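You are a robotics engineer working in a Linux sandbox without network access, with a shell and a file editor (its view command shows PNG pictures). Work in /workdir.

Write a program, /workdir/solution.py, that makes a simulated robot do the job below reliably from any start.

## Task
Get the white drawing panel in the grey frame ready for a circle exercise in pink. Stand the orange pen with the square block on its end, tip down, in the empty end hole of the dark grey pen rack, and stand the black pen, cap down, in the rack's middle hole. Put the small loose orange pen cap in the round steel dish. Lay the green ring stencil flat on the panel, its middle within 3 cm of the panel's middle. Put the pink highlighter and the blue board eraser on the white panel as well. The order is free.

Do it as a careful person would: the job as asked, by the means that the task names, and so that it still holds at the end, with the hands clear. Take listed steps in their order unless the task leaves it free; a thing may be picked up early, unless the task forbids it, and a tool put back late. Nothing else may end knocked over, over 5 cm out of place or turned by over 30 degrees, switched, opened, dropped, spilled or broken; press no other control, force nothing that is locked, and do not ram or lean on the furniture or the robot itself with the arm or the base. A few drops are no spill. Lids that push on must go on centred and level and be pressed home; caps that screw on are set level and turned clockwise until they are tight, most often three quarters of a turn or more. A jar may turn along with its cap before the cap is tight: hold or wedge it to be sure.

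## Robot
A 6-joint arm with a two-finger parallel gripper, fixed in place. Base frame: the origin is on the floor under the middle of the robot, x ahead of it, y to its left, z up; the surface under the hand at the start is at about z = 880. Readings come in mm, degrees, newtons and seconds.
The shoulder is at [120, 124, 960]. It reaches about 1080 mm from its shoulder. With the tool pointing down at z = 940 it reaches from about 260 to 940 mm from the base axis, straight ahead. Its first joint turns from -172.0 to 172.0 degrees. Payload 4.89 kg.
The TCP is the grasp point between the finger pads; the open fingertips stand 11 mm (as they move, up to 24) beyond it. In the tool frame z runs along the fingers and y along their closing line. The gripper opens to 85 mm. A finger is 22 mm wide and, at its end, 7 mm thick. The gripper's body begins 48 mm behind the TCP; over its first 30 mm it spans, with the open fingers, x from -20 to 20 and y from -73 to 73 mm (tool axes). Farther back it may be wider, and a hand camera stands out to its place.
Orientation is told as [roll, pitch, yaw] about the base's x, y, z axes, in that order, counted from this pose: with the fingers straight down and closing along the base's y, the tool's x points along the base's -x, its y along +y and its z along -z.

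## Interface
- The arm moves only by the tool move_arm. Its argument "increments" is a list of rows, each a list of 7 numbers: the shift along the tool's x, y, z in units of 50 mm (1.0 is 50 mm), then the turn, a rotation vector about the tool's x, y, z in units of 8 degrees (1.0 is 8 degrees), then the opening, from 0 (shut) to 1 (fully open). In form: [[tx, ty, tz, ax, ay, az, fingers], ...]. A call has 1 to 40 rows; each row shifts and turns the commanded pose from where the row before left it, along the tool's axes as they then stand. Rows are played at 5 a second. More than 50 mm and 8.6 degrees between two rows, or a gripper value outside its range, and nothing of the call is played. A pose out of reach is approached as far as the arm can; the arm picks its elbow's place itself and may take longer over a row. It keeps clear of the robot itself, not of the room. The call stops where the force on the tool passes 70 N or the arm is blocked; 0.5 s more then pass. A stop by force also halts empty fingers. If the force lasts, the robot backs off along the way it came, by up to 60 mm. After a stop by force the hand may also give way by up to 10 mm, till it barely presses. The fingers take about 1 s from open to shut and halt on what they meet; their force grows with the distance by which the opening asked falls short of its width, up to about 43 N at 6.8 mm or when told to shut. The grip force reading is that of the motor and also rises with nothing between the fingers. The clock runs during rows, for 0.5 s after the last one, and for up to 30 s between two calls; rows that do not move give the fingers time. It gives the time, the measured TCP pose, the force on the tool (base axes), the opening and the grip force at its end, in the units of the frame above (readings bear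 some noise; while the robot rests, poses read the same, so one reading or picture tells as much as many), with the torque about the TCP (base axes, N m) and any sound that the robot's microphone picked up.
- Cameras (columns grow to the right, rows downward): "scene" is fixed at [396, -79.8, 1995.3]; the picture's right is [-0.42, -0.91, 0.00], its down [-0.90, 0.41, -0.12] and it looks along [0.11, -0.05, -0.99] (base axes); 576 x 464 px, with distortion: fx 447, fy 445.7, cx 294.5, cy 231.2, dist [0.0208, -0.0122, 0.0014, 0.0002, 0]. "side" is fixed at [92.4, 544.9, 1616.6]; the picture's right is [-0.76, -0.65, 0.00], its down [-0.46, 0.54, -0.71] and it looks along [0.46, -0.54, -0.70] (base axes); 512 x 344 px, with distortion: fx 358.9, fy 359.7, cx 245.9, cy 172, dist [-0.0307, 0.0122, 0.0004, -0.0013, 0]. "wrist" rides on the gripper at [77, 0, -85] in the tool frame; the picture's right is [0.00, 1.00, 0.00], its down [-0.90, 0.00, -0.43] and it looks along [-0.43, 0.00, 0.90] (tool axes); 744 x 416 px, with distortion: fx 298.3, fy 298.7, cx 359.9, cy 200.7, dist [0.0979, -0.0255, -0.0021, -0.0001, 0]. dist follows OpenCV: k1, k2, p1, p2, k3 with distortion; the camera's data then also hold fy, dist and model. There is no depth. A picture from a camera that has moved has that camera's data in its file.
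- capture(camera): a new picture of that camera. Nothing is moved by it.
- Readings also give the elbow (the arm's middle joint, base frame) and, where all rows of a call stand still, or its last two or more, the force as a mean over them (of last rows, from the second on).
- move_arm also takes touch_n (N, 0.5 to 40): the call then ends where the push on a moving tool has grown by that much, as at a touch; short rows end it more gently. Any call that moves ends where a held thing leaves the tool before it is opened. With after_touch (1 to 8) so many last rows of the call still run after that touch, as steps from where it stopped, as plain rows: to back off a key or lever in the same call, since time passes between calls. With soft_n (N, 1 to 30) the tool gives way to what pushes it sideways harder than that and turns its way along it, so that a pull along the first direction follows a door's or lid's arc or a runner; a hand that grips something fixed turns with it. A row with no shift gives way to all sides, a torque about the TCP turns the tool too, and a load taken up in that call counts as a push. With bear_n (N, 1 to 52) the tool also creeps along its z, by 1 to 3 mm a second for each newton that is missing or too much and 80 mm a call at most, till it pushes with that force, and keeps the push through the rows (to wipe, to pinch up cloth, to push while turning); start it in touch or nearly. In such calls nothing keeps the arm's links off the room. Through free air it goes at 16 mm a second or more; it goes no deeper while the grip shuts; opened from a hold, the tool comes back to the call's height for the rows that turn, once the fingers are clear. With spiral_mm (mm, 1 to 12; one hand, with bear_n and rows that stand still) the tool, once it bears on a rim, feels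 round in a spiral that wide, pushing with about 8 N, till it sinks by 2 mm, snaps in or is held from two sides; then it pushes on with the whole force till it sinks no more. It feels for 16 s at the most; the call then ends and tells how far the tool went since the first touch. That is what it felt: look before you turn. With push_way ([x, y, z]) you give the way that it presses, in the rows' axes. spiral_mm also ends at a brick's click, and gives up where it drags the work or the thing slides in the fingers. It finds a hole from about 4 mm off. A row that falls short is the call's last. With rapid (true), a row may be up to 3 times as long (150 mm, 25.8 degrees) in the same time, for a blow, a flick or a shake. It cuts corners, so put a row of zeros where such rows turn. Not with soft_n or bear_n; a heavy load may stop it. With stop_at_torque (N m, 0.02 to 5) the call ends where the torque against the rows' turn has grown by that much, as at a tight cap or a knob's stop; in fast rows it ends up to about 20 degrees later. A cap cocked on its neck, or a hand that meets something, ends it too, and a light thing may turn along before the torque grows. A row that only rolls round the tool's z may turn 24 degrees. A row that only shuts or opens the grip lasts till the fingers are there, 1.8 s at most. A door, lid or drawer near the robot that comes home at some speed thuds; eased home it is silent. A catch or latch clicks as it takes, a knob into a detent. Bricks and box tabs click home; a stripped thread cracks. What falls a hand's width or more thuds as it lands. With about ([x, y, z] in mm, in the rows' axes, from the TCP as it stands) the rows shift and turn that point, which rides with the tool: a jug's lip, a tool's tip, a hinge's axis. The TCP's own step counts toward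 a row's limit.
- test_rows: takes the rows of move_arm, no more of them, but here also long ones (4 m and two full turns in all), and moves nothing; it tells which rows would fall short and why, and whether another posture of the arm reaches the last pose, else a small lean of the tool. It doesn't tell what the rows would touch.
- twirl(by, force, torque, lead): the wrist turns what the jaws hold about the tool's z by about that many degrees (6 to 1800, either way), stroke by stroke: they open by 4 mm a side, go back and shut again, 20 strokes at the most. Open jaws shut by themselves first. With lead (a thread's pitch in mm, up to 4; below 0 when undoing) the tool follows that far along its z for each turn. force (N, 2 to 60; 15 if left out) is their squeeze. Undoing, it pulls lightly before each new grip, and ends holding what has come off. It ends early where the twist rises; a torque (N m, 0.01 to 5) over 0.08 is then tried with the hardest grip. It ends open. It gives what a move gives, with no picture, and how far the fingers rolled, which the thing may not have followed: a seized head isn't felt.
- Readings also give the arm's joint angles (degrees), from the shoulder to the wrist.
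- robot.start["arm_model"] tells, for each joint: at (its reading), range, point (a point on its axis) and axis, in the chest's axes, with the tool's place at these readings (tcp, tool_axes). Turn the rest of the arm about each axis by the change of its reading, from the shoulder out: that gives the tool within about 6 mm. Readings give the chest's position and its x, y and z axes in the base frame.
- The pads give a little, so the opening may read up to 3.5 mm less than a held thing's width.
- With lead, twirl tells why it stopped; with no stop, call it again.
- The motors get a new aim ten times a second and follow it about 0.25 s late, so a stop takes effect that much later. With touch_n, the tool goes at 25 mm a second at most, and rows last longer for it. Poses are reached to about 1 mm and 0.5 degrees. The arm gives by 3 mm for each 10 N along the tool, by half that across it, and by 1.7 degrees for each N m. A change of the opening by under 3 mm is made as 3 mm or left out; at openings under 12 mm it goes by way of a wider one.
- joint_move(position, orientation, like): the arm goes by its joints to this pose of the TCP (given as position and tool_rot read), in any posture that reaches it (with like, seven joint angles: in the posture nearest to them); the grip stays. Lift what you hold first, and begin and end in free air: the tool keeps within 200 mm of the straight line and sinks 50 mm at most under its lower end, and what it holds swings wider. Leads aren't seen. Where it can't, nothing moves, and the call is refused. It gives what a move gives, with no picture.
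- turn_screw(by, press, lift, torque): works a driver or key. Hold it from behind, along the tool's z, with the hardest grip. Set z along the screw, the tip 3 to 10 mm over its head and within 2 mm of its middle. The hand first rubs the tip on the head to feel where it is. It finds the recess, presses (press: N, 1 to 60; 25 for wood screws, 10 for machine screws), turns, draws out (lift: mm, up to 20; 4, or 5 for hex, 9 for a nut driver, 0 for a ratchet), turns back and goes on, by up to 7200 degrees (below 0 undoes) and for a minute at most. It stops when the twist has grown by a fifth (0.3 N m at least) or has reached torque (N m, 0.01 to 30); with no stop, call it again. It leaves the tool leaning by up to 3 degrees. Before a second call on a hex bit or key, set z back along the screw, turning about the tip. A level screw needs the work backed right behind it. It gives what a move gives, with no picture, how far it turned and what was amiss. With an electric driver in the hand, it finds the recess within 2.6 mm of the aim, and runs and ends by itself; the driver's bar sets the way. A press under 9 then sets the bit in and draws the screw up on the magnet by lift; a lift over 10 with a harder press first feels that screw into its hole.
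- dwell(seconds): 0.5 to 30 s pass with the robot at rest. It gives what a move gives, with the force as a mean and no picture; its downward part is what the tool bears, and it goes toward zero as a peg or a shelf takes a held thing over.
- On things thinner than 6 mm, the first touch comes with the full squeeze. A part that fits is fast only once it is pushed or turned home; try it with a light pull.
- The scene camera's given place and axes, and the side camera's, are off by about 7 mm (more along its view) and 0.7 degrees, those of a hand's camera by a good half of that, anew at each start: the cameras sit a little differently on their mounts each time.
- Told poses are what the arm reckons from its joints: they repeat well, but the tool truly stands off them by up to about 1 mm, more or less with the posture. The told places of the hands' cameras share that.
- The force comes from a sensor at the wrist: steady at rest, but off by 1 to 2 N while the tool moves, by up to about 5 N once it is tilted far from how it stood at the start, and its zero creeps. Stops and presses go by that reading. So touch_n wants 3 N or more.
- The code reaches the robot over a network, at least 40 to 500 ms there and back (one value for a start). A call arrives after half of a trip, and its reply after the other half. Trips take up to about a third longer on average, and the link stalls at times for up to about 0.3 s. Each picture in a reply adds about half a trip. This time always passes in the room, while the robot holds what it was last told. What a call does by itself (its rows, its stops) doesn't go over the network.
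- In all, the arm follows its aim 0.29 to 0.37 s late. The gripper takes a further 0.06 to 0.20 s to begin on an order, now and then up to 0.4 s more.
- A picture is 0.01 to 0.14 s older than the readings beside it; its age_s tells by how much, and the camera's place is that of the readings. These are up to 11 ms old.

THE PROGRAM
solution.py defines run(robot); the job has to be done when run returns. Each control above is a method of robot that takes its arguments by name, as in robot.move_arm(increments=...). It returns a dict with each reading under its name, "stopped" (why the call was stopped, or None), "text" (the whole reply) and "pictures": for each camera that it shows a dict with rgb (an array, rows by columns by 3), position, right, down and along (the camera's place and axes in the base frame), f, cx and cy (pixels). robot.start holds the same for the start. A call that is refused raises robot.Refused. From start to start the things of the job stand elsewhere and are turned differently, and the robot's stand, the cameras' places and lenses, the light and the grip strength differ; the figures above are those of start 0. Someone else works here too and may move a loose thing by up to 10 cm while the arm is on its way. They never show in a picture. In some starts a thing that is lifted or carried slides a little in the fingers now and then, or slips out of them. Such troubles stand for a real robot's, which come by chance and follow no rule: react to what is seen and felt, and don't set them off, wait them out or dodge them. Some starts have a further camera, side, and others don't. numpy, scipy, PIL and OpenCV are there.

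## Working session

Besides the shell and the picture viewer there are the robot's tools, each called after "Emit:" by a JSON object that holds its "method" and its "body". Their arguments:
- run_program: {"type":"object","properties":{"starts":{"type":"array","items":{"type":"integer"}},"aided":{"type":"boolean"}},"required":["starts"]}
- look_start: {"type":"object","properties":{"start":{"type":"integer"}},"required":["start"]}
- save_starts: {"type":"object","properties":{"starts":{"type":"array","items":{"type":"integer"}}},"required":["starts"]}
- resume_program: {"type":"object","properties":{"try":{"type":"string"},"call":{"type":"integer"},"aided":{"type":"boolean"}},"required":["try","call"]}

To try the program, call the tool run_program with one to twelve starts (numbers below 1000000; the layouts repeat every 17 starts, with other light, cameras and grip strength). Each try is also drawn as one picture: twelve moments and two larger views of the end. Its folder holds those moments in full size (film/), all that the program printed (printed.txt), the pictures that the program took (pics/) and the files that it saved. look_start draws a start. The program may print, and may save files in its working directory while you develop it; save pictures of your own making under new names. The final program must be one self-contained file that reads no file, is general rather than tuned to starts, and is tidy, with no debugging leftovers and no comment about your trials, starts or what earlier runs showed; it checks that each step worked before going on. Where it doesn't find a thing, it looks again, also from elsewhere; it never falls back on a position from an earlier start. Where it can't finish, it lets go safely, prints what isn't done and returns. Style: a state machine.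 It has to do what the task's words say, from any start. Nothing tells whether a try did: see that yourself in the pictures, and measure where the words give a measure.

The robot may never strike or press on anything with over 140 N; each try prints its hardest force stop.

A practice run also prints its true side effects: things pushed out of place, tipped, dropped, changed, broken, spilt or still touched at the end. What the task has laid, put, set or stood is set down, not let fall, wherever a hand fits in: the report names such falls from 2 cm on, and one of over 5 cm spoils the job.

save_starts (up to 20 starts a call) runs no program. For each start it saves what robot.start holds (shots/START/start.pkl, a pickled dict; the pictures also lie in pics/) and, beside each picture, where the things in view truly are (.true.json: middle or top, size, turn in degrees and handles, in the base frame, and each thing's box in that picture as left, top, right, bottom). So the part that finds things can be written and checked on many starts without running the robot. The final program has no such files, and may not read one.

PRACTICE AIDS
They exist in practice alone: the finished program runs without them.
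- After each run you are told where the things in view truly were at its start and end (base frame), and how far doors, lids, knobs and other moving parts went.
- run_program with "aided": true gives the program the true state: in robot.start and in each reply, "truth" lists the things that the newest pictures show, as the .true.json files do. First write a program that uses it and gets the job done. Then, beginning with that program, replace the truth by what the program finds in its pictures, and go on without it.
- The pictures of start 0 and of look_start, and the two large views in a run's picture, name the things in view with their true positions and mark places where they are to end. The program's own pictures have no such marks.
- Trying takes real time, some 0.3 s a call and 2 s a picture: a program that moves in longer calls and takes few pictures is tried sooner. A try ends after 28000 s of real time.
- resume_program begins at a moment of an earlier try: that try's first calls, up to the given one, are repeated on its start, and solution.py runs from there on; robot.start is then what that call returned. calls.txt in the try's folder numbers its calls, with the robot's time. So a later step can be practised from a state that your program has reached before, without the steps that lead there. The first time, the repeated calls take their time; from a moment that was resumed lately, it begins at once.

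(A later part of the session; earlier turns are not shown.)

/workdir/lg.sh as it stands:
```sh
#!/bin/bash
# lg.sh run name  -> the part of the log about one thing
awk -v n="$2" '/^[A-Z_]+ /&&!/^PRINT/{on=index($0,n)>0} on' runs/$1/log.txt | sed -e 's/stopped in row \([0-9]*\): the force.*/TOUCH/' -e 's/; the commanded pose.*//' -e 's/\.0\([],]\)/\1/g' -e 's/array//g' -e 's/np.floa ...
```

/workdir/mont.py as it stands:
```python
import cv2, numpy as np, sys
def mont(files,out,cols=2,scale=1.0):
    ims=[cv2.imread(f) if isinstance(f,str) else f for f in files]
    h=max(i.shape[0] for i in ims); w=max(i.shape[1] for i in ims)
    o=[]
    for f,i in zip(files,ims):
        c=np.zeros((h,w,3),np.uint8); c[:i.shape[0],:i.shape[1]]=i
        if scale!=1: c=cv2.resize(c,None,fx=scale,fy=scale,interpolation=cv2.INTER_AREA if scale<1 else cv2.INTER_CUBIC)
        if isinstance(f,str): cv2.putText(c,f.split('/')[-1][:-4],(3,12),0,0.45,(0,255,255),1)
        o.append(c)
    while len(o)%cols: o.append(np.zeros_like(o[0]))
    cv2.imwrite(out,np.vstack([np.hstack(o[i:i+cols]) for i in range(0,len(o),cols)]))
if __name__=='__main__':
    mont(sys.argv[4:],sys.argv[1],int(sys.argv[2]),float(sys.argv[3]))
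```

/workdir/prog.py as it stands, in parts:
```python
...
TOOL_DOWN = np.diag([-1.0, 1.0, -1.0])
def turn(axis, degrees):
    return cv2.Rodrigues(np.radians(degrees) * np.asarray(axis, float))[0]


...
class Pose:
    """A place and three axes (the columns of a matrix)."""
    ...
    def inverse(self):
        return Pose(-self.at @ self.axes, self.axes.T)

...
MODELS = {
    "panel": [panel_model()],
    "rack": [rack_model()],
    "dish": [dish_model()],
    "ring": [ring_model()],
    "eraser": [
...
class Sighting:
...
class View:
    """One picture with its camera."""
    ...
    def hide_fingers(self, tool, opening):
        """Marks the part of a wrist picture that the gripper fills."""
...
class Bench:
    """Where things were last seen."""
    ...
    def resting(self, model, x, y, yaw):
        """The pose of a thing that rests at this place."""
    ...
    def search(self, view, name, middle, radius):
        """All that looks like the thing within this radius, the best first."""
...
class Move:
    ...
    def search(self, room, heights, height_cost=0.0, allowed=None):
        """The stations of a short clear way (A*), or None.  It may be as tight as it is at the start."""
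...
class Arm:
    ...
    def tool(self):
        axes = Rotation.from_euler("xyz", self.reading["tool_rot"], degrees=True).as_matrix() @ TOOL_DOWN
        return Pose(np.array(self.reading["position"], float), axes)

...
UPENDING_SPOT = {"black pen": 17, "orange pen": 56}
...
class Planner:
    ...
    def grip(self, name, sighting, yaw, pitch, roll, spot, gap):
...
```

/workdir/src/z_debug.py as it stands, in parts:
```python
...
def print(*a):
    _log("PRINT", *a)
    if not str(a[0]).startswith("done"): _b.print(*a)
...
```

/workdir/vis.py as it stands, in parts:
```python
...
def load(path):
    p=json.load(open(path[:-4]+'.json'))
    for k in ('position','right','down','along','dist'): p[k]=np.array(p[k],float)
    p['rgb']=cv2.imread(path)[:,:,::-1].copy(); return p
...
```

Emit:
{"method": "run_program", "body": {"starts": [4,5,6,8,9,14], "aided": true}}

```text
start 4: the program ran to its end; ended at 642 s after 244 calls; force stops 0; side effects: none; picture: runs/017_start4/film.png
truly, at the start (base frame, mm): pen middle [809.0, 167.0, 894.0], turned 107.0 degrees; pen rack first hole top [540.0, -166.0, 886.0], turned -90.0 degrees; worn pen middle [432.0, -22.0, 886.0], turned -90.0 degrees; pen cap middle [540.0, 69.0, 893.0], turned -90.0 degrees; steel parts dish middle [517.0, 317.0, 901.0], turned -115.0 degrees; circle stencil middle [491.0, -573.0, 881.0], turned -55.0 degrees; white drawing panel top [798.0, 74.0, 885.0], turned -90.0 degrees; highlighter middle [813.0, -209.0, 888.0], turned -32.0 degrees; board eraser middle [770.0, -321.0, 894.0], turned -67.0 degrees; pen middle [540.0, -208.0, 961.0], turned -86.0 degrees; pen middle [540.0, -292.0, 961.0], turned -88.0 degrees; pen rack middle [540.0, -250.0, 914.0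], turned -90.0 degrees; pen cap middle [369.0, -23.0, 885.0], turned -90.0 degrees; pen middle [540.0, -334.0, 961.0], turned -93.0 degrees; white drawing panel middle [798.0, 67.0, 884.0], turned -90.0 degrees; drawing frame middle [800.0, 75.0, 883.0], turned -90.0 degrees
truly, at the end (base frame, mm): pen middle [501.0, 73.0, 889.0], turned 99.0 degrees; pen rack first hole top [540.0, -166.0, 886.0], turned -90.0 degrees; worn pen middle [538.0, -250.0, 961.0], turned -70.0 degrees; pen cap middle [514.0, 315.0, 907.0], turned -90.0 degrees; steel parts dish middle [517.0, 317.0, 901.0], turned -115.0 degrees; circle stencil middle [799.0, 74.0, 886.0], turned 5.0 degrees; white drawing panel top [798.0, 74.0, 885.0], turned -90.0 degrees; highlighter middle [795.0, -17.0, 893.0], turned 0.0 degrees; board eraser middle [800.0, 163.0, 899.0], turned 0.0 degrees; pen middle [540.0, -208.0, 961.0], turned -86.0 degrees; pen middle [540.0, -292.0, 961.0], turned -88.0 degrees; pen rack middle [540.0, -250.0, 914.0], turned -90.0 degrees; pen cap middle [539.0, -250.0, 899.0], turned -70.0 degrees; pen middle [540.0, -334.0, 961.0], turned -93.0 degrees; white drawing panel middle [798.0, 67.0, 884.0], turned -90.0 degrees; drawing frame middle [800.0, 75.0, 883.0], turned -90.0 degrees
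truly, parts that move: wavy front clamp lever turns from 0 (shut) to 90 (open) degrees: -0 at the start, -0 to -0 on the way, -0 at the end; wavy rear clamp lever turns from 0 (shut) to 90 (open) degrees: -0 at the start, -0 to -0 on the way, -0 at the end; spiral front clamp lever turns from 0 (shut) to 90 (open) degrees: -0 at the start, -0 to -0 on the way, -0 at the end; magazine front clamp lever turns from 0 (shut) to 90 (open) degrees: -0 at the start, -0 to -0 on the way, -0 at the end; spiral rear clamp lever turns from 0 (shut) to 90 (open) degrees: -0 at the start, -0 to -0 on the way, -0 at the end; pen drawer slides from 0 (shut) to 400 (open) mm: 0 at the start, 0 to 0 on the way, 0 at the end; main switch turns from 0 (shut) to 90 (open) degrees: 90 at the start, 90 to 90 on the way, 90 at the end; light knob turns from 0 (shut) to 90 (open) degrees: 90 at the start, 90 to 90 on the way, 90 at the end
black pen, insert: the pen does not go into its hole
orange pen, set_down: something is in its place
orange pen, set_down: something is in its place
orange pen, set_down: something is in its place
orange pen, set_down: something is in its place
orange pen, set_down: something is in its place
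orange pen, set_down: something is in its place
orange pen, set_down: something is in its place
orange pen, set_down: something is in its place
orange pen, set_down: something is in its place
orange pen, set_down: something is in its place
NOT done: stand the orange pen in the rack's end hole

start 5: the program ran to its end; ended at 418 s after 165 calls; force stops 0; side effects: none; picture: runs/017_start5/film.png
truly, at the start (base frame, mm): pen middle [809.0, 167.0, 894.0], turned 107.0 degrees; pen rack first hole top [540.0, -166.0, 886.0], turned -90.0 degrees; worn pen middle [432.0, -22.0, 886.0], turned -90.0 degrees; pen rack third hole top [540.0, -250.0, 886.0], turned -90.0 degrees; pen cap middle [540.0, 69.0, 893.0], turned -90.0 degrees; steel parts dish middle [500.0, 346.0, 901.0], turned -168.0 degrees; circle stencil middle [403.0, -646.0, 881.0], turned 20.0 degrees; white drawing panel top [798.0, 74.0, 885.0], turned -90.0 degrees; highlighter middle [685.0, -227.0, 888.0], turned -135.0 degrees; board eraser middle [899.0, -292.0, 894.0], turned 165.0 degrees; pen middle [540.0, -292.0, 961.0], turned -88.0 degrees; pen middle [540.0, -208.0, 961.0], turned -86.0 degrees; pen middle [540.0, -334.0, 961.0], turned -93.0 degrees; pen rack middle [540.0, -250.0, 914.0], turned -90.0 degrees; pen cap middle [369.0, -23.0, 885.0], turned -90.0 degrees
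truly, at the end (base frame, mm): pen middle [537.0, -167.0, 954.0], turned 91.0 degrees; pen rack first hole top [540.0, -166.0, 886.0], turned -90.0 degrees; worn pen middle [538.0, -249.0, 961.0], turned -71.0 degrees; pen rack third hole top [540.0, -250.0, 886.0], turned -90.0 degrees; pen cap middle [498.0, 343.0, 907.0], turned -90.0 degrees; steel parts dish middle [500.0, 346.0, 901.0], turned -168.0 degrees; circle stencil middle [799.0, 73.0, 886.0], turned 80.0 degrees; white drawing panel top [798.0, 74.0, 885.0], turned -90.0 degrees; highlighter middle [803.0, -15.0, 893.0], turned -180.0 degrees; board eraser middle [801.0, 163.0, 899.0], turned 180.0 degrees; pen middle [540.0, -208.0, 961.0], turned -86.0 degrees; pen middle [540.0, -292.0, 961.0], turned -88.0 degrees; pen rack middle [540.0, -250.0, 914.0], turned -90.0 degrees; pen middle [540.0, -334.0, 961.0], turned -93.0 degrees; white drawing panel middle [798.0, 67.0, 884.0], turned -90.0 degrees; drawing frame middle [800.0, 75.0, 883.0], turned -90.0 degrees
truly, parts that move: wavy front clamp lever turns from 0 (shut) to 90 (open) degrees: -0 at the start, -0 to -0 on the way, -0 at the end; wavy rear clamp lever turns from 0 (shut) to 90 (open) degrees: -0 at the start, -0 to -0 on the way, -0 at the end; spiral front clamp lever turns from 0 (shut) to 90 (open) degrees: -0 at the start, -0 to -0 on the way, -0 at the end; spiral rear clamp lever turns from 0 (shut) to 90 (open) degrees: -0 at the start, -0 to -0 on the way, -0 at the end; emergency stop slides from 0 (shut) to 8 (open) mm: 0 at the start, 0 to 0 on the way, 0 at the end; wand switch slides from 0 (shut) to 8 (open) mm: 0 at the start, 0 to 0 on the way, 0 at the end

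start 6: the program ran to its end; ended at 496 s after 175 calls; force stops 0; side effects: none; picture: runs/017_start6/film.png
truly, at the start (base frame, mm): pen middle [690.0, -525.0, 894.0], turned 62.0 degrees; pen rack first hole top [265.0, -570.0, 886.0], turned -135.0 degrees; worn pen middle [290.0, -391.0, 886.0], turned -135.0 degrees; pen cap middle [431.0, -403.0, 893.0], turned -135.0 degrees; steel parts dish middle [680.0, -193.0, 901.0], turned 44.0 degrees; circle stencil middle [57.0, -756.0, 881.0], turned 44.0 degrees; white drawing panel top [617.0, -583.0, 885.0], turned -135.0 degrees; highlighter middle [423.0, -802.0, 888.0], turned 170.0 degrees; board eraser middle [235.0, -799.0, 894.0], turned -7.0 degrees; pen middle [146.0, -689.0, 961.0], turned -138.0 degrees; pen middle [175.0, -659.0, 961.0], turned -133.0 degrees; pen middle [235.0, -600.0, 961.0], turned -131.0 degrees; pen rack middle [205.0, -629.0, 914.0], turned -135.0 degrees; light knob middle [25.0, -548.0, 785.0], turned to 90.0 degrees (shut 0.0, open 90.0)
truly, at the end (base frame, mm): pen middle [263.0, -568.0, 954.0], turned 46.0 degrees; pen rack first hole top [265.0, -570.0, 886.0], turned -135.0 degrees; worn pen middle [204.0, -627.0, 961.0], turned -131.0 degrees; pen cap middle [679.0, -194.0, 907.0], turned -104.0 degrees; steel parts dish middle [680.0, -193.0, 901.0], turned 44.0 degrees; circle stencil middle [618.0, -586.0, 886.0], turned 103.0 degrees; white drawing panel top [617.0, -583.0, 885.0], turned -135.0 degrees; highlighter middle [679.0, -531.0, 893.0], turned 135.0 degrees; board eraser middle [563.0, -644.0, 899.0], turned -45.0 degrees
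truly, parts that move: light knob turns from 0 (shut) to 90 (open) degrees: 90 at the start, 90 to 90 on the way, 90 at the end; wavy front clamp lever turns from 0 (shut) to 90 (open) degrees: -0 at the start, -0 to -0 on the way, -0 at the end; wavy rear clamp lever turns from 0 (shut) to 90 (open) degrees: -0 at the start, -0 to -0 on the way, -0 at the end; main switch turns from 0 (shut) to 90 (open) degrees: 90 at the start, 90 to 90 on the way, 90 at the end; spiral front clamp lever turns from 0 (shut) to 90 (open) degrees: -0 at the start, -0 to -0 on the way, -0 at the end; spiral rear clamp lever turns from 0 (shut) to 90 (open) degrees: -0 at the start, -0 to -0 on the way, -0 at the end; pen drawer slides from 0 (shut) to 400 (open) mm: 0 at the start, 0 to 0 on the way, 0 at the end; wand switch slides from 0 (shut) to 8 (open) mm: 0 at the start, 0 to 0 on the way, 0 at the end
eraser, grasp: the fingers met something on their way down

start 8: the program ran to its end; ended at 407 s after 157 calls; force stops 0; side effects: none; picture: runs/017_start8/film.png
truly, at the start (base frame, mm): pen middle [809.0, 167.0, 894.0], turned 107.0 degrees; worn pen middle [432.0, -22.0, 886.0], turned -90.0 degrees; pen cap middle [540.0, 69.0, 893.0], turned -90.0 degrees; steel parts dish middle [553.0, 389.0, 901.0], turned -90.0 degrees; circle stencil middle [518.0, -616.0, 881.0], turned -172.0 degrees; white drawing panel top [798.0, 74.0, 885.0], turned -90.0 degrees; highlighter middle [710.0, -127.0, 888.0], turned 24.0 degrees; board eraser middle [961.0, -337.0, 894.0], turned -22.0 degrees; pen middle [540.0, -334.0, 961.0], turned -93.0 degrees; pen middle [540.0, -292.0, 961.0], turned -88.0 degrees; pen middle [540.0, -208.0, 961.0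], turned -86.0 degrees; pen rack middle [540.0, -250.0, 914.0], turned -90.0 degrees; pen cap middle [369.0, -23.0, 885.0], turned -90.0 degrees
truly, at the end (base frame, mm): pen middle [544.0, -167.0, 954.0], turned 91.0 degrees; worn pen middle [539.0, -250.0, 961.0], turned -70.0 degrees; pen cap middle [559.0, 390.0, 907.0], turned -133.0 degrees; steel parts dish middle [553.0, 389.0, 901.0], turned -90.0 degrees; circle stencil middle [799.0, 72.0, 886.0], turned -142.0 degrees; white drawing panel top [798.0, 74.0, 885.0], turned -90.0 degrees; highlighter middle [799.0, -18.0, 893.0], turned 1.0 degrees; board eraser middle [801.0, 152.0, 899.0], turned 0.0 degrees; pen middle [540.0, -208.0, 961.0], turned -86.0 degrees; pen middle [540.0, -292.0, 961.0], turned -88.0 degrees; pen rack middle [540.0, -250.0, 914.0], turned -90.0 degrees; pen cap middle [539.0, -251.0, 899.0], turned -70.0 degrees; pen middle [540.0, -334.0, 961.0], turned -93.0 degrees; white drawing panel middle [798.0, 67.0, 884.0], turned -90.0 degrees; drawing frame middle [800.0, 75.0, 883.0], turned -90.0 degrees; wavy front clamp lever middle [691.0, 265.0, 894.0], turned to -0.0 degrees (shut 0.0, open 90.0)
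truly, parts that move: wavy front clamp lever turns from 0 (shut) to 90 (open) degrees: -0 at the start, -0 to -0 on the way, -0 at the end; wavy rear clamp lever turns from 0 (shut) to 90 (open) degrees: -0 at the start, -0 to -0 on the way, -0 at the end; spiral front clamp lever turns from 0 (shut) to 90 (open) degrees: -0 at the start, -0 to -0 on the way, -0 at the end; spiral rear clamp lever turns from 0 (shut) to 90 (open) degrees: -0 at the start, -0 to -0 on the way, -0 at the end; main switch turns from 0 (shut) to 90 (open) degrees: 90 at the start, 90 to 90 on the way, 90 at the end; wand switch slides from 0 (shut) to 8 (open) mm: 0 at the start, 0 to 0 on the way, 0 at the end

start 9: the program ran to its end; ended at 598 s after 253 calls; force stops 0; side effects: none; picture: runs/017_start9/film.png
truly, at the start (base frame, mm): pen middle [726.0, -490.0, 894.0], turned 62.0 degrees; pen rack first hole top [300.0, -535.0, 886.0], turned -135.0 degrees; worn pen middle [325.0, -356.0, 886.0], turned -135.0 degrees; pen rack third hole top [241.0, -594.0, 886.0], turned -135.0 degrees; pen cap middle [466.0, -368.0, 893.0], turned -135.0 degrees; steel parts dish middle [635.0, -147.0, 901.0], turned 40.0 degrees; circle stencil middle [85.0, -682.0, 881.0], turned -2.0 degrees; white drawing panel top [652.0, -547.0, 885.0], turned -135.0 degrees; highlighter middle [308.0, -821.0, 888.0], turned 149.0 degrees; board eraser middle [511.0, -787.0, 894.0], turned -130.0 degrees; pen cap middle [281.0, -313.0, 885.0], turned -135.0 degrees; pen middle [270.0, -564.0, 961.0], turned -131.0 degrees; pen rack middle [241.0, -594.0, 914.0], turned -135.0 degrees; pen middle [211.0, -624.0, 961.0], turned -133.0 degrees; wavy front clamp lever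 middle [711.0, -336.0, 894.0], turned to -0.0 degrees (shut 0.0, open 90.0); wavy contour stand middle [753.0, -334.0, 1019.0], turned -180.0 degrees
truly, at the end (base frame, mm): pen middle [296.0, -529.0, 954.0], turned 46.0 degrees; pen rack first hole top [298.0, -532.0, 886.0], turned -134.0 degrees; worn pen middle [240.0, -592.0, 961.0], turned -128.0 degrees; pen rack third hole top [239.0, -593.0, 886.0], turned -134.0 degrees; pen cap middle [631.0, -147.0, 907.0], turned -105.0 degrees; steel parts dish middle [635.0, -147.0, 901.0], turned 40.0 degrees; circle stencil middle [653.0, -548.0, 886.0], turned 58.0 degrees; white drawing panel top [652.0, -548.0, 885.0], turned -135.0 degrees; highlighter middle [593.0, -616.0, 893.0], turned 135.0 degrees; board eraser middle [709.0, -492.0, 899.0], turned -45.0 degrees
truly, parts that move: wavy front clamp lever turns from 0 (shut) to 90 (open) degrees: -0 at the start, -0 to -0 on the way, -0 at the end; main switch turns from 0 (shut) to 90 (open) degrees: 90 at the start, 90 to 90 on the way, 90 at the end; wavy rear clamp lever turns from 0 (shut) to 90 (open) degrees: -0 at the start, -0 to -0 on the way, -0 at the end; spiral front clamp lever turns from 0 (shut) to 90 (open) degrees: -0 at the start, -0 to -0 on the way, -0 at the end; pen drawer slides from 0 (shut) to 400 (open) mm: 0 at the start, 0 to 0 on the way, 0 at the end; spiral rear clamp lever turns from 0 (shut) to 90 (open) degrees: -0 at the start, -0 to -0 on the way, -0 at the end; light knob turns from 0 (shut) to 90 (open) degrees: 90 at the start, 90 to 90 on the way, 90 at the end
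orange pen, insert: the pen does not go into its hole

start 14: the program ran to its end; ended at 574 s after 193 calls; force stops 0; side effects: none; picture: runs/017_start14/film.png
truly, at the start (base frame, mm): pen middle [761.0, -454.0, 894.0], turned 62.0 degrees; pen rack first hole top [335.0, -499.0, 886.0], turned -135.0 degrees; worn pen middle [360.0, -321.0, 886.0], turned -135.0 degrees; pen rack third hole top [276.0, -559.0, 886.0], turned -135.0 degrees; pen cap middle [502.0, -333.0, 893.0], turned -135.0 degrees; steel parts dish middle [505.0, -158.0, 901.0], turned 161.0 degrees; circle stencil middle [-13.0, -641.0, 881.0], turned 95.0 degrees; white drawing panel top [687.0, -512.0, 885.0], turned -135.0 degrees; highlighter middle [376.0, -633.0, 888.0], turned -141.0 degrees; board eraser middle [502.0, -793.0, 894.0], turned -138.0 degrees; pen middle [216.0, -618.0, 961.0], turned -138.0 degrees; pen middle [246.0, -588.0, 961.0], turned -133.0 degrees; pen middle [306.0, -529.0, 961.0], turned -131.0 degrees; pen rack middle [276.0, -559.0, 914.0], turned -135.0 degrees
truly, at the end (base frame, mm): pen middle [335.0, -496.0, 954.0], turned 46.0 degrees; pen rack first hole top [335.0, -499.0, 886.0], turned -135.0 degrees; worn pen middle [277.0, -558.0, 961.0], turned -119.0 degrees; pen rack third hole top [276.0, -559.0, 886.0], turned -135.0 degrees; pen cap middle [504.0, -160.0, 907.0], turned -120.0 degrees; steel parts dish middle [505.0, -158.0, 901.0], turned 161.0 degrees; circle stencil middle [688.0, -514.0, 886.0], turned 95.0 degrees; white drawing panel top [687.0, -512.0, 885.0], turned -135.0 degrees; highlighter middle [627.0, -580.0, 893.0], turned 135.0 degrees; board eraser middle [754.0, -450.0,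 899.0], turned -45.0 degrees
truly, parts that move: wavy front clamp lever turns from 0 (shut) to 90 (open) degrees: -0 at the start, -0 to -0 on the way, -0 at the end; wavy rear clamp lever turns from 0 (shut) to 90 (open) degrees: -0 at the start, -0 to -0 on the way, -0 at the end; spiral front clamp lever turns from 0 (shut) to 90 (open) degrees: -0 at the start, -0 to -0 on the way, -0 at the end; pen drawer slides from 0 (shut) to 400 (open) mm: 0 at the start, 0 to 0 on the way, 0 at the end; main switch turns from 0 (shut) to 90 (open) degrees: 90 at the start, 90 to 90 on the way, 90 at the end; spiral rear clamp lever turns from 0 (shut) to 90 (open) degrees: -0 at the start, -0 to -0 on the way, -0 at the end; wand switch slides from 0 (shut) to 8 (open) mm: 0 at the start, 0 to 0 on the way, 0 at the end; emergency stop slides from 0 (shut) to 8 (open) mm: 0 at the start, 0 to 0 on the way, 0 at the end
ring, grasp: stopped in row 3: the held thing left the tool; the commanded pose is now the measured one
ring, grasp: the fingers are 68 mm apart
ring, grasp: the fingers are 67 mm apart
```

```bash
cd /workdir && ./lg.sh 017_start4 "black pen" | grep -v "^search\|^PIC" | sed -n '8,62p'; echo ======; ./lg.sh 017_start4 "orange pen" | grep -v "^PIC" | head -36
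```

```text
GRASP black pen
mv t=170.6 n=3 [541.6, -22.3, 978.3] [-0.1, 45.1, 0.1] F[-1, -1.5, 0.1] o=30.4/30 g=0.1  
mv t=172.8 n=6 [461.1, -22.3, 940] [-0.1, 45.1, 0.1] F[-0.2, -1.6, -0.3] o=30.4/30 g=0.0  
mv t=176.5 n=16 touch [462.4, -21.9, 904.7] [-0.1, 45.1, 0.2] F[-0.9, -1.4, 0.8] o=30.4/30 g=0.3 TOUCH
mv t=178.8 n=3 [462.5, -21.6, 905.5] [0, 45.1, 0.2] F[-1, -0.6, 2.1] o=11.2/0 g=42.5  
CARRY black pen
mv t=187.5 n=38 [545.6, -231.4, 1098] [0.4, -45, 0.4] F[0.5, 1, 1.5] o=10.8/0 g=43.3  
mv t=189.5 n=4 [519.8, -249.6, 1097.9] [-0.2, -45.3, 0.8] F[0.4, 1.2, 1.4] o=10.8/0 g=43.4  
INSERT black pen
mv t=191.3 n=4 [519, -250.1, 1097.9] [-0.2, -45.3, 0.8] F[0.4, 1.1, 1.5] o=10.8/0 g=42.8  
fit 0.44
fit 0.34
fit 0.31
fit 0.38
fit 0.47
fit 0.44
fit 0.38
fit 0.32
fit 0.27
fit 0.24
held: tip moved (world) [ 2.1 -0.1  0.5] turn [-0.  -0.9  0. ] fit [30.9 45. ] true-est [8.4 0.1 2. ] 3.8s
mv t=197.5 n=4 [516.5, -249.6, 1069.2] [-0.2, -45.3, 0.8] F[0.6, 0.8, 1.7] o=10.8/0 g=42.7  
hole [ 539.4 -250.   947. ] (([ 0.4, -0.3,  0. ]), (1.24))
mv t=200.0 n=4 [517.8, -249.7, 1069.1] [-0.2, -45.3, 0.8] F[0.3, 0.6, 1.7] o=10.8/0 g=43.0  
mv t=202.6 n=28 touch [517.5, -249.8, 1051.5] [-0.2, -45.4, 0.8] F[0.4, 0.6, 2.7] o=10.8/0 g=42.6 TOUCH
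mv t=204.5 n=4 [517.6, -250.1, 1069.2] [-0.2, -45.3, 0.8] F[0.1, 0.4, 1.1] o=10.8/0 g=42.6  
mv t=206.3 n=4 [517.1, -249.7, 1096.9] [-0.2, -45.3, 0.8] F[0, 0.7, 1] o=10.8/0 g=42.7  
fit 0.44
fit 0.34
fit 0.32
fit 0.38
fit 0.48
fit 0.44
fit 0.38
fit 0.31
fit 0.27
fit 0.24
held: tip moved (world) [ 2.5 -0.1  0.5] turn [-0.  -1.2 -0. ] fit [31.  44.8] true-est [ 7.5 -0.2  1.5] 3.7s
mv t=212.3 n=4 [519.3, -249.8, 1069.8] [-0.1, -42.9, 0.7] F[0.3, 0.9, 1.6] o=10.8/0 g=43.0  
hole [ 539.9 -249.9  947. ] (([0.5, 0.1, 0. ]), (1.24))
mv t=214.8 n=4 [520.1, -249.2, 1069.9] [-0.1, -42.9, 0.7] F[0.3, 0.5, 1.6] o=10.8/0 g=42.7  
mv t=217.3 n=28 touch [520.3, -249.3, 1053.3] [-0.1, -43, 0.7] F[0.2, 1, 2.6] o=10.8/0 g=43.3 TOUCH
mv t=219.2 n=4 [520.1, -249.1, 1069.5] [-0.1, -42.9, 0.7] F[0.1, 0.7, 1.3] o=10.8/0 g=43.2  
mv t=221.0 n=4 [519.6, -250.5, 1097.8] [-0.1, -42.9, 0.7] F[0.2, 0.4, 1] o=10.8/0 g=43.6  
fit 0.45
fit 0.35
fit 0.32
fit 0.40
fit 0.49
fit 0.45
fit 0.40
fit 0.33
fit 0.30
fit 0.25
held: tip moved (world) [23.   0.4  2.7] turn [ -0. -13.  -0.] fit [34.6 39.3] true-est [1.6 0.3 0.8] 4.2s
======
FIND orange pen
mv t=373.6 n=22 [701.1, 144.8, 1075.4] [0.5, -25.5, 12.7] F[0.1, 0.1, 0.5] o=85.2/85 g=0.0  
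search orange pen r=224 1.3s [(0.76, [810, 167, 893], 17)] true-est [-0.7  0.   0.7]
APPROACH orange pen
mv t=379.2 n=13 [438.5, -197.5, 1077.4] [-0.1, -25.6, -27.5] F[0.5, -0.2, 1.3] o=85.2/85 g=0.0  
search rack r=224 0.7s [(0.81, [540, -250, 879], 91)] true-est [-0.2  0.4 35. ]
plan 2.0s (([863. , 183.5, 915. ]), ([   0.,    0., -100.]), 2, 'goal', ([500.1,  72.9, 888.3]), 18)
mv t=387.1 n=17 [863.1, 182.9, 1017.8] [-0.3, 0.1, 16.9] F[-0.6, -1, 0.6] o=85.2/85 g=0.0  
search orange pen r=130 1.0s [(0.88, [809, 167, 893], 17), (0.55, [777, 157, 893], 17)] true-est [-0.1  0.5  0.7]
plan 2.2s (([862.4, 182.9, 915. ]), ([   0.,    0., -100.]), 2, 'goal', ([500.1,  72.9, 888.3]), 18)
GRASP orange pen
mv t=393.1 n=3 [863.1, 182.8, 1017.8] [-0.3, 0.1, 17.3] F[-0.4, -0.8, 0.5] o=41.5/42 g=0.0  
mv t=395.2 n=5 [863.1, 182.7, 951.4] [0.2, 0.2, 17.3] F[-0.3, -0.6, 0.6] o=41.5/42 g=0.1  
mv t=399.1 n=17 touch [863.3, 182.8, 912.7] [0.2, 0.2, 17.3] F[-0.1, -0.7, 1.8] o=41.5/42 g=0.0 TOUCH
mv t=401.0 n=4 [863.1, 182.8, 916.4] [0.2, 0.2, 17.3] F[-0.1, -0.8, 0.6] o=41.5/42 g=0.0  
mv t=403.2 n=3 [863.1, 182.8, 916.4] [0.2, 0.2, 17.3] F[-0.1, -0.8, 0.7] o=24.8/0 g=42.6  
CARRY orange pen
mv t=408.1 n=19 [555, 82.1, 947.8] [-0.1, -0.4, 9.6] F[-0.2, -0.5, 0.1] o=25.1/0 g=42.6  
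SET_DOWN orange pen
mv t=409.9 n=17 touch [554.9, 81.8, 940.7] [-0.1, -0.4, 9.6] F[-0.2, -0.4, 0.5] o=25.1/0 g=43.0 TOUCH
mv t=411.9 n=4 [554.7, 82.1, 955.7] [-0.1, -0.4, 9.6] F[-0.6, -0.5, 0.4] o=25.1/0 g=42.9  
PRINT orange pen, set_down: something is in its place
RECOVER orange pen
mv t=413.3 n=2 [554.7, 82.1, 955.7] [-0.1, -0.4, 9.6] F[-0.7, -0.6, 0.6] o=25.1/0 g=42.6  
CARRY orange pen
mv t=415.7 n=6 [554.8, 82, 949.9] [0.2, 0.3, 9.1] F[-0.3, -0.7, 0.7] o=25.1/0 g=42.4  
SET_DOWN orange pen
mv t=417.8 n=17 touch [554.9, 81.9, 938.6] [0.2, 0.3, 9.1] F[0.1, -0.5, 0.4] o=24.8/0 g=42.9 TOUCH
mv t=419.7 n=4 [555.3, 81.8, 953.5] [0.2, 0.3, 9.1] F[-0.4, -0.7, 0.1] o=24.8/0 g=42.6  
PRINT orange pen, set_down: something is in its place
RECOVER orange pen
mv t=421.1 n=2 [555.4, 81.8, 953.5] [0.2, 0.3, 9.1] F[-0.1, -0.8, 0.2] o=24.8/0 g=43.3  
CARRY orange pen
mv t=423.5 n=6 [555.3, 82, 949.7] [-0.3, 0, 9.6] F[-0.5, -0.6, 0.5] o=24.8/0 g=42.6  
SET_DOWN orange pen
mv t=425.6 n=17 touch [554.8, 82, 938.6] [-0.3, 0.1, 9.6] F[-0.1, -0.6, 0.3] o=24.8/0 g=42.7 TOUCH
```

```bash
cd /workdir && ./lg.sh 017_start4 "black pen" | grep -v "^search\|^fit" | sed -n '15,200p' | grep -n "PIC\|held\|TOUCH\|^[A-Z]" | cut -c1-130 | head -60; echo =====; ./lg.sh 017_start9 "orange pen" | grep -v "^search" | awk '/^INSERT/{on=1} on' | grep "PIC\|held\|TOUCH\|^[A-Z]\|hole" | cut -c1-130 | head -50
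```

```text
2:CARRY black pen
5:INSERT black pen
7:PIC 23 wrist t=191.3
8:held: tip moved (world) [ 2.1 -0.1  0.5] turn [-0.  -0.9  0. ] fit [30.9 45. ] true-est [8.4 0.1 2. ] 3.8s
10:PIC 24 wrist t=197.5
13:mv t=202.6 n=28 touch [517.5, -249.8, 1051.5] [-0.2, -45.4, 0.8] F[0.4, 0.6, 2.7] o=10.8/0 g=42.6 TOUCH
16:PIC 25 wrist t=206.3
17:held: tip moved (world) [ 2.5 -0.1  0.5] turn [-0.  -1.2 -0. ] fit [31.  44.8] true-est [ 7.5 -0.2  1.5] 3.7s
19:PIC 26 wrist t=212.3
22:mv t=217.3 n=28 touch [520.3, -249.3, 1053.3] [-0.1, -43, 0.7] F[0.2, 1, 2.6] o=10.8/0 g=43.3 TOUCH
25:PIC 27 wrist t=221.0
26:held: tip moved (world) [23.   0.4  2.7] turn [ -0. -13.  -0.] fit [34.6 39.3] true-est [1.6 0.3 0.8] 4.2s
28:PIC 28 wrist t=227.8
31:mv t=232.7 n=28 touch [523.8, -250.4, 1059.8] [0, -29.9, 0.7] F[0, 0.5, 2.1] o=10.8/0 g=43.2 TOUCH
34:PIC 29 wrist t=236.3
35:held: tip moved (world) [ 1.  -0.2 -0.5] turn [-0.  -0.1  0. ] fit [34.4 39.3] true-est [0.9 0.3 0.7] 3.6s
37:PIC 30 wrist t=242.3
40:mv t=247.2 n=28 touch [516.4, -250.2, 1059.4] [-0.1, -29.9, 0.8] F[0, 0.4, 0.7] o=10.8/0 g=43.0 TOUCH
43:PIC 31 wrist t=250.8
44:held: tip moved (world) [ 1.4 -0.   0.3] turn [ 0.  -0.1  0. ] fit [34.3 38.8] true-est [0.1 0.7 0.1] 3.4s
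46:PIC 32 wrist t=256.7
49:mv t=261.4 n=28 touch [523.4, -249.6, 1059.8] [0, -30, 0.8] F[0.5, 0.3, 2.3] o=10.8/0 g=42.5 TOUCH
52:PIC 33 wrist t=265.1
53:held: tip moved (world) [ 0.8  0.  -0.3] turn [-0. -0.  0.] fit [34.8 38.8] true-est [-1.   0.1  0.7] 4.3s
55:PIC 34 wrist t=271.8
58:mv t=276.7 n=28 touch [510.7, -249.8, 1059.9] [0, -30, 0.8] F[0.7, 0.5, 2.3] o=10.8/0 g=43.2 TOUCH
60:PRINT black pen, insert: the pen does not go into its hole
61:RECOVER black pen
63:CARRY black pen
65:SET_DOWN black pen
66:mv t=292.2 n=16 touch [542, -29.6, 904.5] [0.2, 60.3, -3.4] F[-0.4, -2.2, 0.9] o=10.8/0 g=42.9 TOUCH
67:RELEASE black pen
71:FIND black pen
73:PIC 35 wrist t=303.1
74:APPROACH black pen
76:PIC 36 wrist t=308.2
79:PIC 37 wrist t=318.1
81:GRASP black pen
84:mv t=330.6 n=16 touch [537.1, -29.7, 904.7] [0, 45.3, -3.4] F[-0.3, -1.3, 1.4] o=30.4/30 g=0.0 TOUCH
86:CARRY black pen
89:INSERT black pen
91:PIC 38 wrist t=345.2
92:held: tip moved (world) [ 0.8 -0.1  1.7] turn [-0.  -0.2  0. ] fit [42.3 44.8] true-est [-0.9 -0.  -1.2] 0.5s
94:PIC 39 wrist t=348.0
97:mv t=356.5 n=28 touch [518.6, -250.1, 992.9] [-0.3, -45.2, 1] F[0.4, 0.3, 2.7] o=10.8/0 g=43.1 TOUCH
98:RELEASE black pen
102:FIND black pen
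104:PIC 40 wrist t=366.3
106:CHOOSE black pen
107:FIND black pen
109:PIC 54 wrist t=621.4
111:CHOOSE black pen
=====
INSERT orange pen
PIC 27 wrist t=264.4
held: tip moved (world) [ 4.8 -5.4  0.4] turn [ 0.  -2.5 -0. ] fit [47.9 73.8] true-est [ 12.  -10.5   0.2] 0.4s
PIC 28 wrist t=266.9
hole [ 299.2 -535.1  948.7] (([ 1.3, -1.4,  0. ]), (1.24))
mv t=271.3 n=28 touch [290.7, -524.8, 1086.4] [-0.4, -38.4, -43.9] F[-0.6, -0.7, -0.7] o=24.8/0 g=29.7 TOUCH
PIC 29 wrist t=274.6
held: tip moved (world) [ 3.  -2.5 -0.3] turn [-0.  -1.1  0. ] fit [49.4 73.8] true-est [10.  -8.7 -0.5] 0.5s
PIC 30 wrist t=277.2
hole [ 299.4 -534.8  948.7] (([0.2, 0.2, 0. ]), (1.24))
mv t=281.7 n=28 touch [289.4, -523.8, 1087.1] [-0.1, -37.2, -44.1] F[-0.7, -0.4, -1.2] o=24.8/0 g=29.6 TOUCH
PIC 31 wrist t=285.0
held: tip moved (world) [ 4.3 -3.8 -0.3] turn [ 0.  -1.9  0. ] fit [52.1 73.5] true-est [ 7.2 -5.7 -0.3] 0.5s
PIC 32 wrist t=287.5
hole [ 299.3 -534.8  948.7] (([-0.1,  0. ,  0. ]), (1.24))
mv t=291.8 n=28 touch [290.7, -527.2, 1088.7] [0, -34.9, -44.1] F[-0.6, -0.6, -0.9] o=24.8/0 g=29.7 TOUCH
PIC 33 wrist t=295.2
held: tip moved (world) [ 1.2 -1.6 -0.5] turn [-0.  -0.6 -0. ] fit [52.6 73.5] true-est [ 7.2 -4.8 -0.7] 0.4s
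PIC 34 wrist t=297.7
hole [ 299.1 -534.9  948.7] (([-0.2, -0.1,  0. ]), (1.24))
mv t=302.2 n=28 touch [285.7, -521.4, 1088.8] [0, -34.9, -44.1] F[-0.4, -0.5, -0.9] o=24.8/0 g=29.1 TOUCH
PIC 35 wrist t=305.5
held: tip moved (world) [ 0.3  0.1 -0.1] turn [-0.  0.  0.] fit [52.5 73.3] true-est [ 6.  -5.4 -0.2] 0.4s
PIC 36 wrist t=307.9
hole [ 299.4 -534.8  948.7] (([0.3, 0. , 0. ]), (1.24))
mv t=312.4 n=28 touch [292.1, -528.2, 1088.6] [-0.1, -34.9, -44.1] F[-0.1, -0.2, -1.5] o=24.8/0 g=30.4 TOUCH
PIC 37 wrist t=315.7
held: tip moved (world) [ 1.5 -1.9 -0.5] turn [-0.  -0.8 -0. ] fit [53.4 72.9] true-est [ 6.1 -4.   0.2] 0.4s
PIC 38 wrist t=318.1
hole [ 299.4 -534.9  948.7] (([-0. , -0.1,  0. ]), (1.24))
mv t=322.7 n=28 touch [281.9, -517.8, 1088.7] [-0.1, -34.9, -44.1] F[-0.6, -0.9, -0.9] o=24.8/0 g=29.8 TOUCH
PRINT orange pen, insert: the pen does not go into its hole
RECOVER orange pen
CARRY orange pen
SET_DOWN orange pen
mv t=335.2 n=17 touch [414.2, -468.8, 924.3] [0.3, 51.6, -53] F[0.5, 0.9, 1.6] o=24.8/0 g=29.6 TOUCH
RELEASE orange pen
FIND orange pen
PIC 39 wrist t=344.8
APPROACH orange pen
PIC 40 wrist t=349.0
PIC 41 wrist t=356.0
GRASP orange pen
mv t=366.9 n=17 touch [415.6, -466.8, 904.1] [-0.1, 45.2, -53] F[0.7, 0.4, 2] o=42.4/42 g=0.0 TOUCH
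CARRY orange pen
INSERT orange pen
PIC 42 wrist t=379.0
held: tip moved (world) [ 4.  -4.   1.2] turn [ 0.  -1.7 -0. ] fit [45.1 73.9] true-est [ 14.6 -13.   -0.1] 0.4s
PIC 43 wrist t=381.4
hole [ 299.2 -534.9  948.7] (([ 1.1, -1.3,  0. ]), (1.24))
```

```bash
cd /workdir && ls runs/017_start4/pics | head -4; ls runs/017_start4/pics | grep -c png; ./lg.sh 017_start9 "orange pen" | grep -v "^search" | awk '/^PIC 43/{on=1} on' | grep "PIC\|held\|TOUCH\|^[A-Z]\|hole" | cut -c1-130 | head -30; P=runs/017_start4/pics; Q=runs/017_start9/pics; f(){ ls $1/*_wrist.png $1/*_scene.png | sort | sed -n "$2p"; }; ls $P | grep png | sed -n '22,30p'
```

```text
000_scene.json
000_scene.png
000_side.json
000_side.png
60
PIC 43 wrist t=381.4
hole [ 299.2 -534.9  948.7] (([ 1.1, -1.3,  0. ]), (1.24))
mv t=386.9 n=28 touch [289.6, -525.5, 1066.6] [-0.4, -39.3, -44.2] F[-0.2, -1.9, -0.9] o=24.8/0 g=29.8 TOUCH
PIC 44 wrist t=390.3
held: tip moved (world) [ 3.7 -3.9 -0.4] turn [ 0.  -1.6 -0. ] fit [47.  73.6] true-est [ 12.3 -11.2  -0.6] 0.6s
PIC 45 wrist t=392.9
hole [ 297.1 -532.6  948.7] (([-2.1,  2.4,  0. ]), (1.24))
mv t=397.3 n=28 touch [286.7, -521.8, 1086.2] [0.1, -37.5, -44.5] F[-0.8, -1, -1.2] o=24.8/0 g=29.8 TOUCH
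PIC 46 wrist t=400.7
held: tip moved (world) [ 4.6 -4.8 -0.4] turn [ 0.  -2.2  0. ] fit [49.9 73.1] true-est [ 9.  -8.1 -0.7] 0.4s
PIC 47 wrist t=403.2
hole [ 297.2 -532.5  948.7] (([0., 0., 0.]), (1.24))
mv t=407.7 n=28 touch [287.9, -521.9, 1088] [-0.3, -35.4, -44.2] F[-0.5, -0.4, -1.2] o=24.8/0 g=30.0 TOUCH
PIC 48 wrist t=411.0
held: tip moved (world) [ 4.2 -3.7 -0.7] turn [-0.  -1.7  0. ] fit [52.4 73.1] true-est [ 6.6 -5.1 -0.4] 0.4s
PIC 49 wrist t=413.5
hole [ 297.1 -532.7  948.7] (([-0. , -0.2,  0. ]), (1.24))
mv t=417.9 n=28 touch [282.8, -517.7, 1089.1] [-0.2, -33.6, -44.3] F[-0.6, -0.5, -1.3] o=24.8/0 g=30.2 TOUCH
PIC 50 wrist t=421.2
held: tip moved (world) [ 0.9 -1.1 -0.3] turn [ 0.  -0.2  0. ] fit [52.8 73.1] true-est [ 5.3 -4.5 -0.2] 0.3s
PIC 51 wrist t=423.6
hole [ 297.3 -532.7  948.7] (([0.2, 0. , 0. ]), (1.24))
mv t=428.0 n=28 touch [287.5, -523.3, 1089.2] [-0.1, -33.6, -44.3] F[-0.6, -0.3, -1.1] o=24.8/0 g=29.5 TOUCH
PIC 52 wrist t=431.3
held: tip moved (world) [ 5.5 -5.8 -0.2] turn [ 0.  -2.8 -0. ] fit [55.3 72.4] true-est [ 3.  -1.1  0.1] 0.5s
PIC 53 wrist t=433.9
hole [ 297.1 -532.5  948.7] (([-0.1,  0.3,  0. ]), (1.24))
mv t=442.1 n=28 touch [279.4, -514.4, 1028.8] [0.4, -30.5, -44.5] F[-0.3, -0.4, -1.1] o=24.8/0 g=29.6 TOUCH
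RELEASE orange pen
FIND orange pen
064_wrist.png
067_wrist.png
069_wrist.png
072_wrist.png
082_wrist.png
085_wrist.png
090_wrist.png
093_wrist.png
098_wrist.png
```

```bash
cd /workdir && cat > pic.py <<'E'
import glob,json,sys
def pic(run,n):
    fs=sorted(f for f in glob.glob(f'runs/{run}/pics/*.png') if not f.split('/')[-1].startswith('000'))
    return fs[n-1]
if __name__=='__main__': print(*[pic(sys.argv[1],int(n)) for n in sys.argv[2:]])
E
python mont.py v/m1.png 2 1.0 $(python pic.py 017_start4 23 29 38) $(python pic.py 017_start9 27 42 52); cat $(python pic.py 017_start4 23 | sed s/png/json/) | tr -d ' \n' | cut -c1-700; ls runs/017_start4
```

```text
{"position":[404.9,-251.1,1102.3],"right":[-0.011,0.9999,-0.0034],"down":[0.3293,0.0068,0.9442],"along":[0.9442,0.0093,-0.3295],"f":298.3,"cx":359.9,"cy":200.7,"fy":298.7,"dist":[0.0979,-0.0255,-0.0021,-0.0001,0],"model":"radial","age_s":0.085}
calls.txt
film
film.png
log.txt
pics
printed.txt
solution.py
```

View /workdir/v/m1.png

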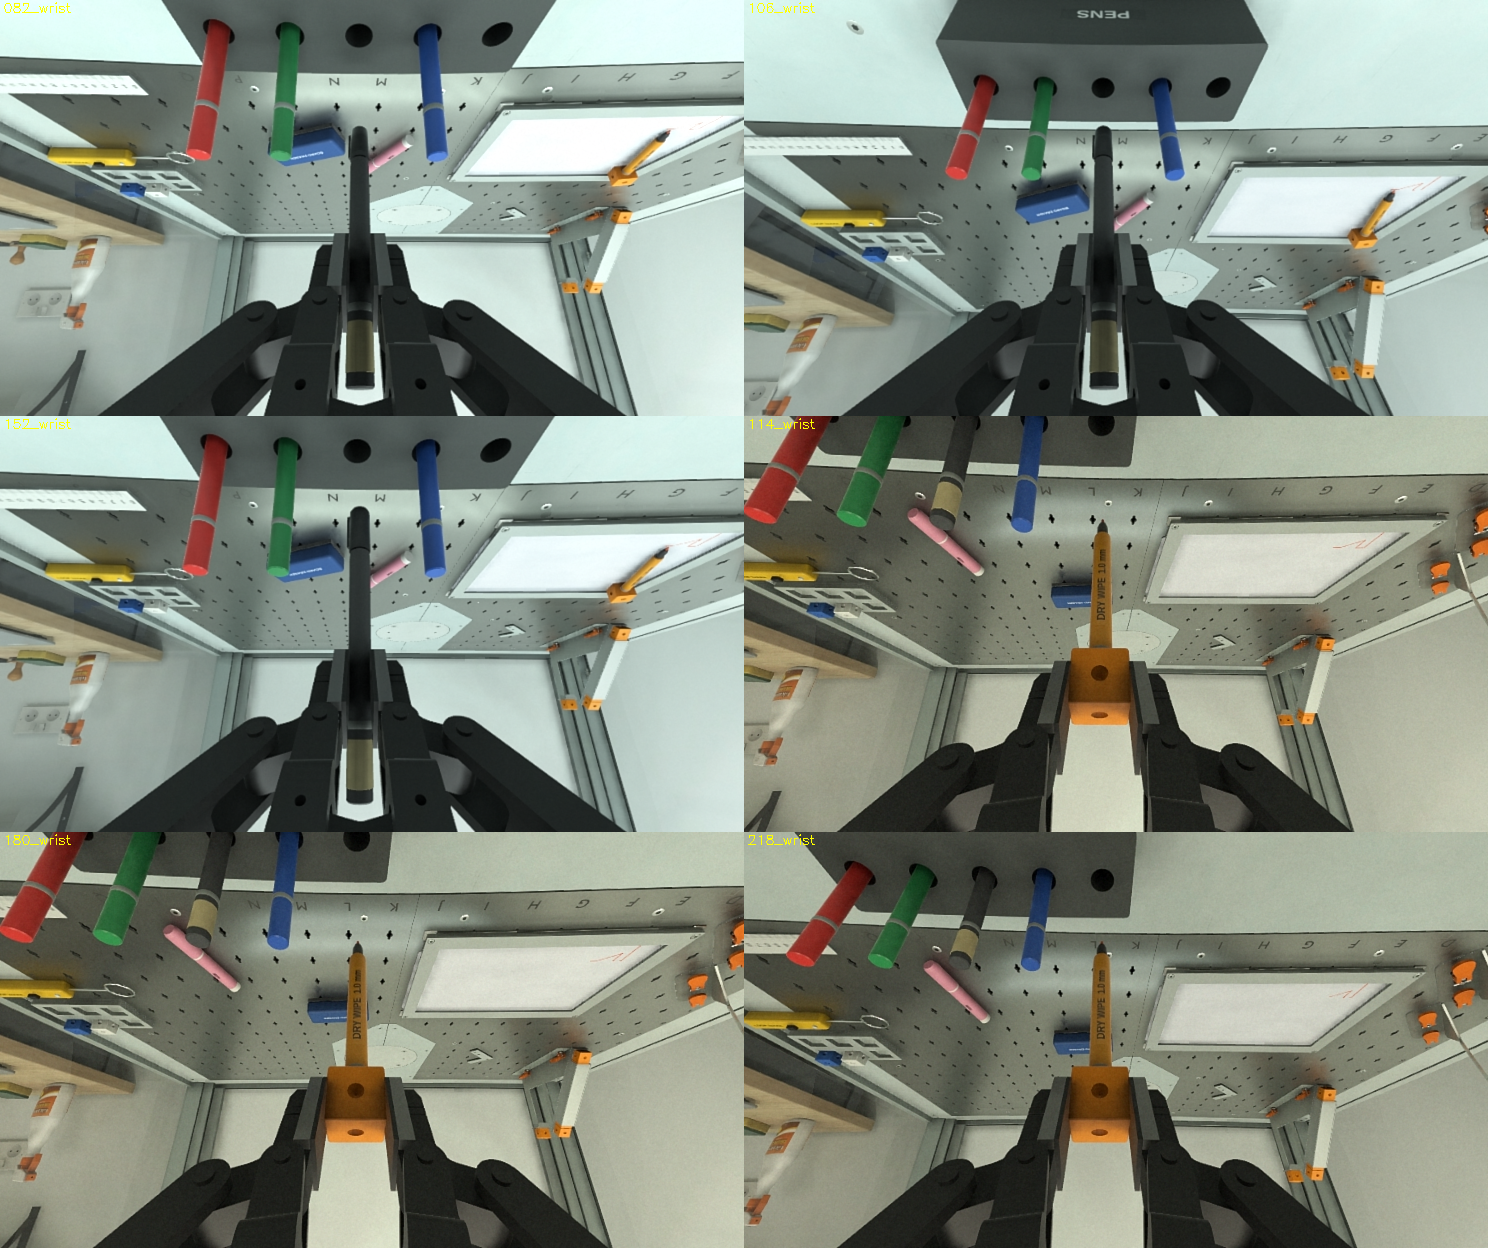

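```bash
cd /workdir && export OMP_NUM_THREADS=1 OPENBLAS_NUM_THREADS=1 && cat > heldset.py <<'E'
import re,glob,json,pickle,cv2
from prog import *
from pic import pic
num=lambda s:np.array([float(x) for x in re.findall(r'-?\d+\.?\d*(?:e-?\d+)?',s.replace('float64',''))])
def picture(f):
    d=json.load(open(f[:-3]+'json')); d['rgb']=cv2.imread(f)[...,::-1]; return d
def nominal(name,gap):
    b=Bench(); m=MODELS[name][0]
    g=Planner(b,None).grip(name,Sighting(m,b.resting(m,500,0,0)),0,45,0,UPENDING_SPOT[name],gap); return g.held
def build(runs):
    out=[]
    for run in runs:
        name=None
        for line in open(f'runs/{run}/log.txt'):
            s=line.strip()
            if s.startswith('calib'):
                v=num(s); mount=Pose(v[:3],turn(v[3:6]/10,1.0))
            elif s.startswith('mv'):
                g=re.search(r'\[(.*?)\] \[(.*?)\] F.* o=([\d.]+)',s); tool=Pose(num(g[1]),Rotation.from_euler('xyz',num(g[2]),degrees=True).as_matrix()@TOOL_DOWN); op=float(g[3])
            elif s.startswith('PIC'): n=int(s.split()[1])
            elif s.startswith('plan') and 'goal' in s: v=num(s); plan=v
            elif s.startswith('INSERT'):
                name=s[7:]; held=nom=nominal(name,plan[7]); k=0
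                if name=='orange pen' and plan[3]>912: name=None
            elif s.startswith('held:') and name:
                v=num(s); m=MODELS[name][0]; tip=-m.half[0]*X
                if len(v)<12: continue
                ax=(tool@held).axes@turn(v[3:6],1.0); t=(tool@held)(tip)+v[:3]
                est=Pose(t-ax@tip,ax); held=tool.inverse()@est
                true=(est((4,0,0)) if name=='black pen' else est.at)+v[8:11]
                out.append(dict(run=run,name=name,k=k,file=pic(run,n),mount=mount,tool=tool,opening=op,nominal=nom,true=true)); k+=1
    return out
def view_of(c):
    v=View(picture(c['file'])); v.camera=v.told@c['mount']; v.hide_fingers(c['tool'],c['opening']); return v
if __name__=='__main__':
    np.set_printoptions(precision=1,suppress=True)
    D=build([r.split('/')[1] for r in sorted(glob.glob('runs/013*')+glob.glob('runs/017*'))]); pickle.dump(D,open('held.pkl','wb'))
    for c in D:
        if c['k']<2: print(c['run'],c['name'],c['k'],(c['tool']@c['nominal']).inverse()(c['true'])-(4*X if c['name']=='black pen' else 0))
E
python heldset.py
```

```text
013_start1 black pen 0 [-0.5 -0.3  0.6]
013_start1 orange pen 0 [-0.7  0.6 -0.1]
013_start3 black pen 0 [-2.  -1.1  0.2]
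013_start3 black pen 1 [-2. -1.  0.]
013_start3 orange pen 0 [-5.9 -0.5 -5.6]
013_start3 orange pen 1 [-6.  -0.9 -5.7]
013_start6 orange pen 0 [ 2.   0.1 -0.6]
013_start7 black pen 0 [-0.4  0.1  0.2]
013_start7 orange pen 0 [ 0.5 -0.4  0.1]
017_start14 black pen 0 [-1.5  0.4 -1.1]
017_start14 orange pen 0 [-4.4  0.4  0.3]
017_start4 black pen 0 [ 2.4 -0.1 -9.3]
017_start4 black pen 1 [ 2.4 -0.5 -9.3]
017_start4 black pen 0 [ 0.5 -0.1  0.4]
017_start5 black pen 0 [-0.  -0.  -0.1]
017_start5 black pen 1 [-0.2  0.3 -0.1]
017_start5 orange pen 0 [-1.1 -0.2  0.5]
017_start6 black pen 0 [ 2.7  0.4 -0.3]
017_start6 black pen 1 [ 2.5 -0.1 -0.1]
017_start6 orange pen 0 [ 1.7 -0.5  0. ]
017_start8 black pen 0 [ 2.4 -0.  -0.3]
017_start8 orange pen 0 [ 3.1  0.9 -0.4]
017_start9 black pen 0 [-0.2  0.8  0.1]
017_start9 orange pen 0 [  0.6   0.3 -20.1]
017_start9 orange pen 1 [  0.2   0.5 -20.1]
017_start9 orange pen 0 [  0.9   0.9 -23.2]
017_start9 orange pen 1 [  0.7   0.4 -23.7]
```

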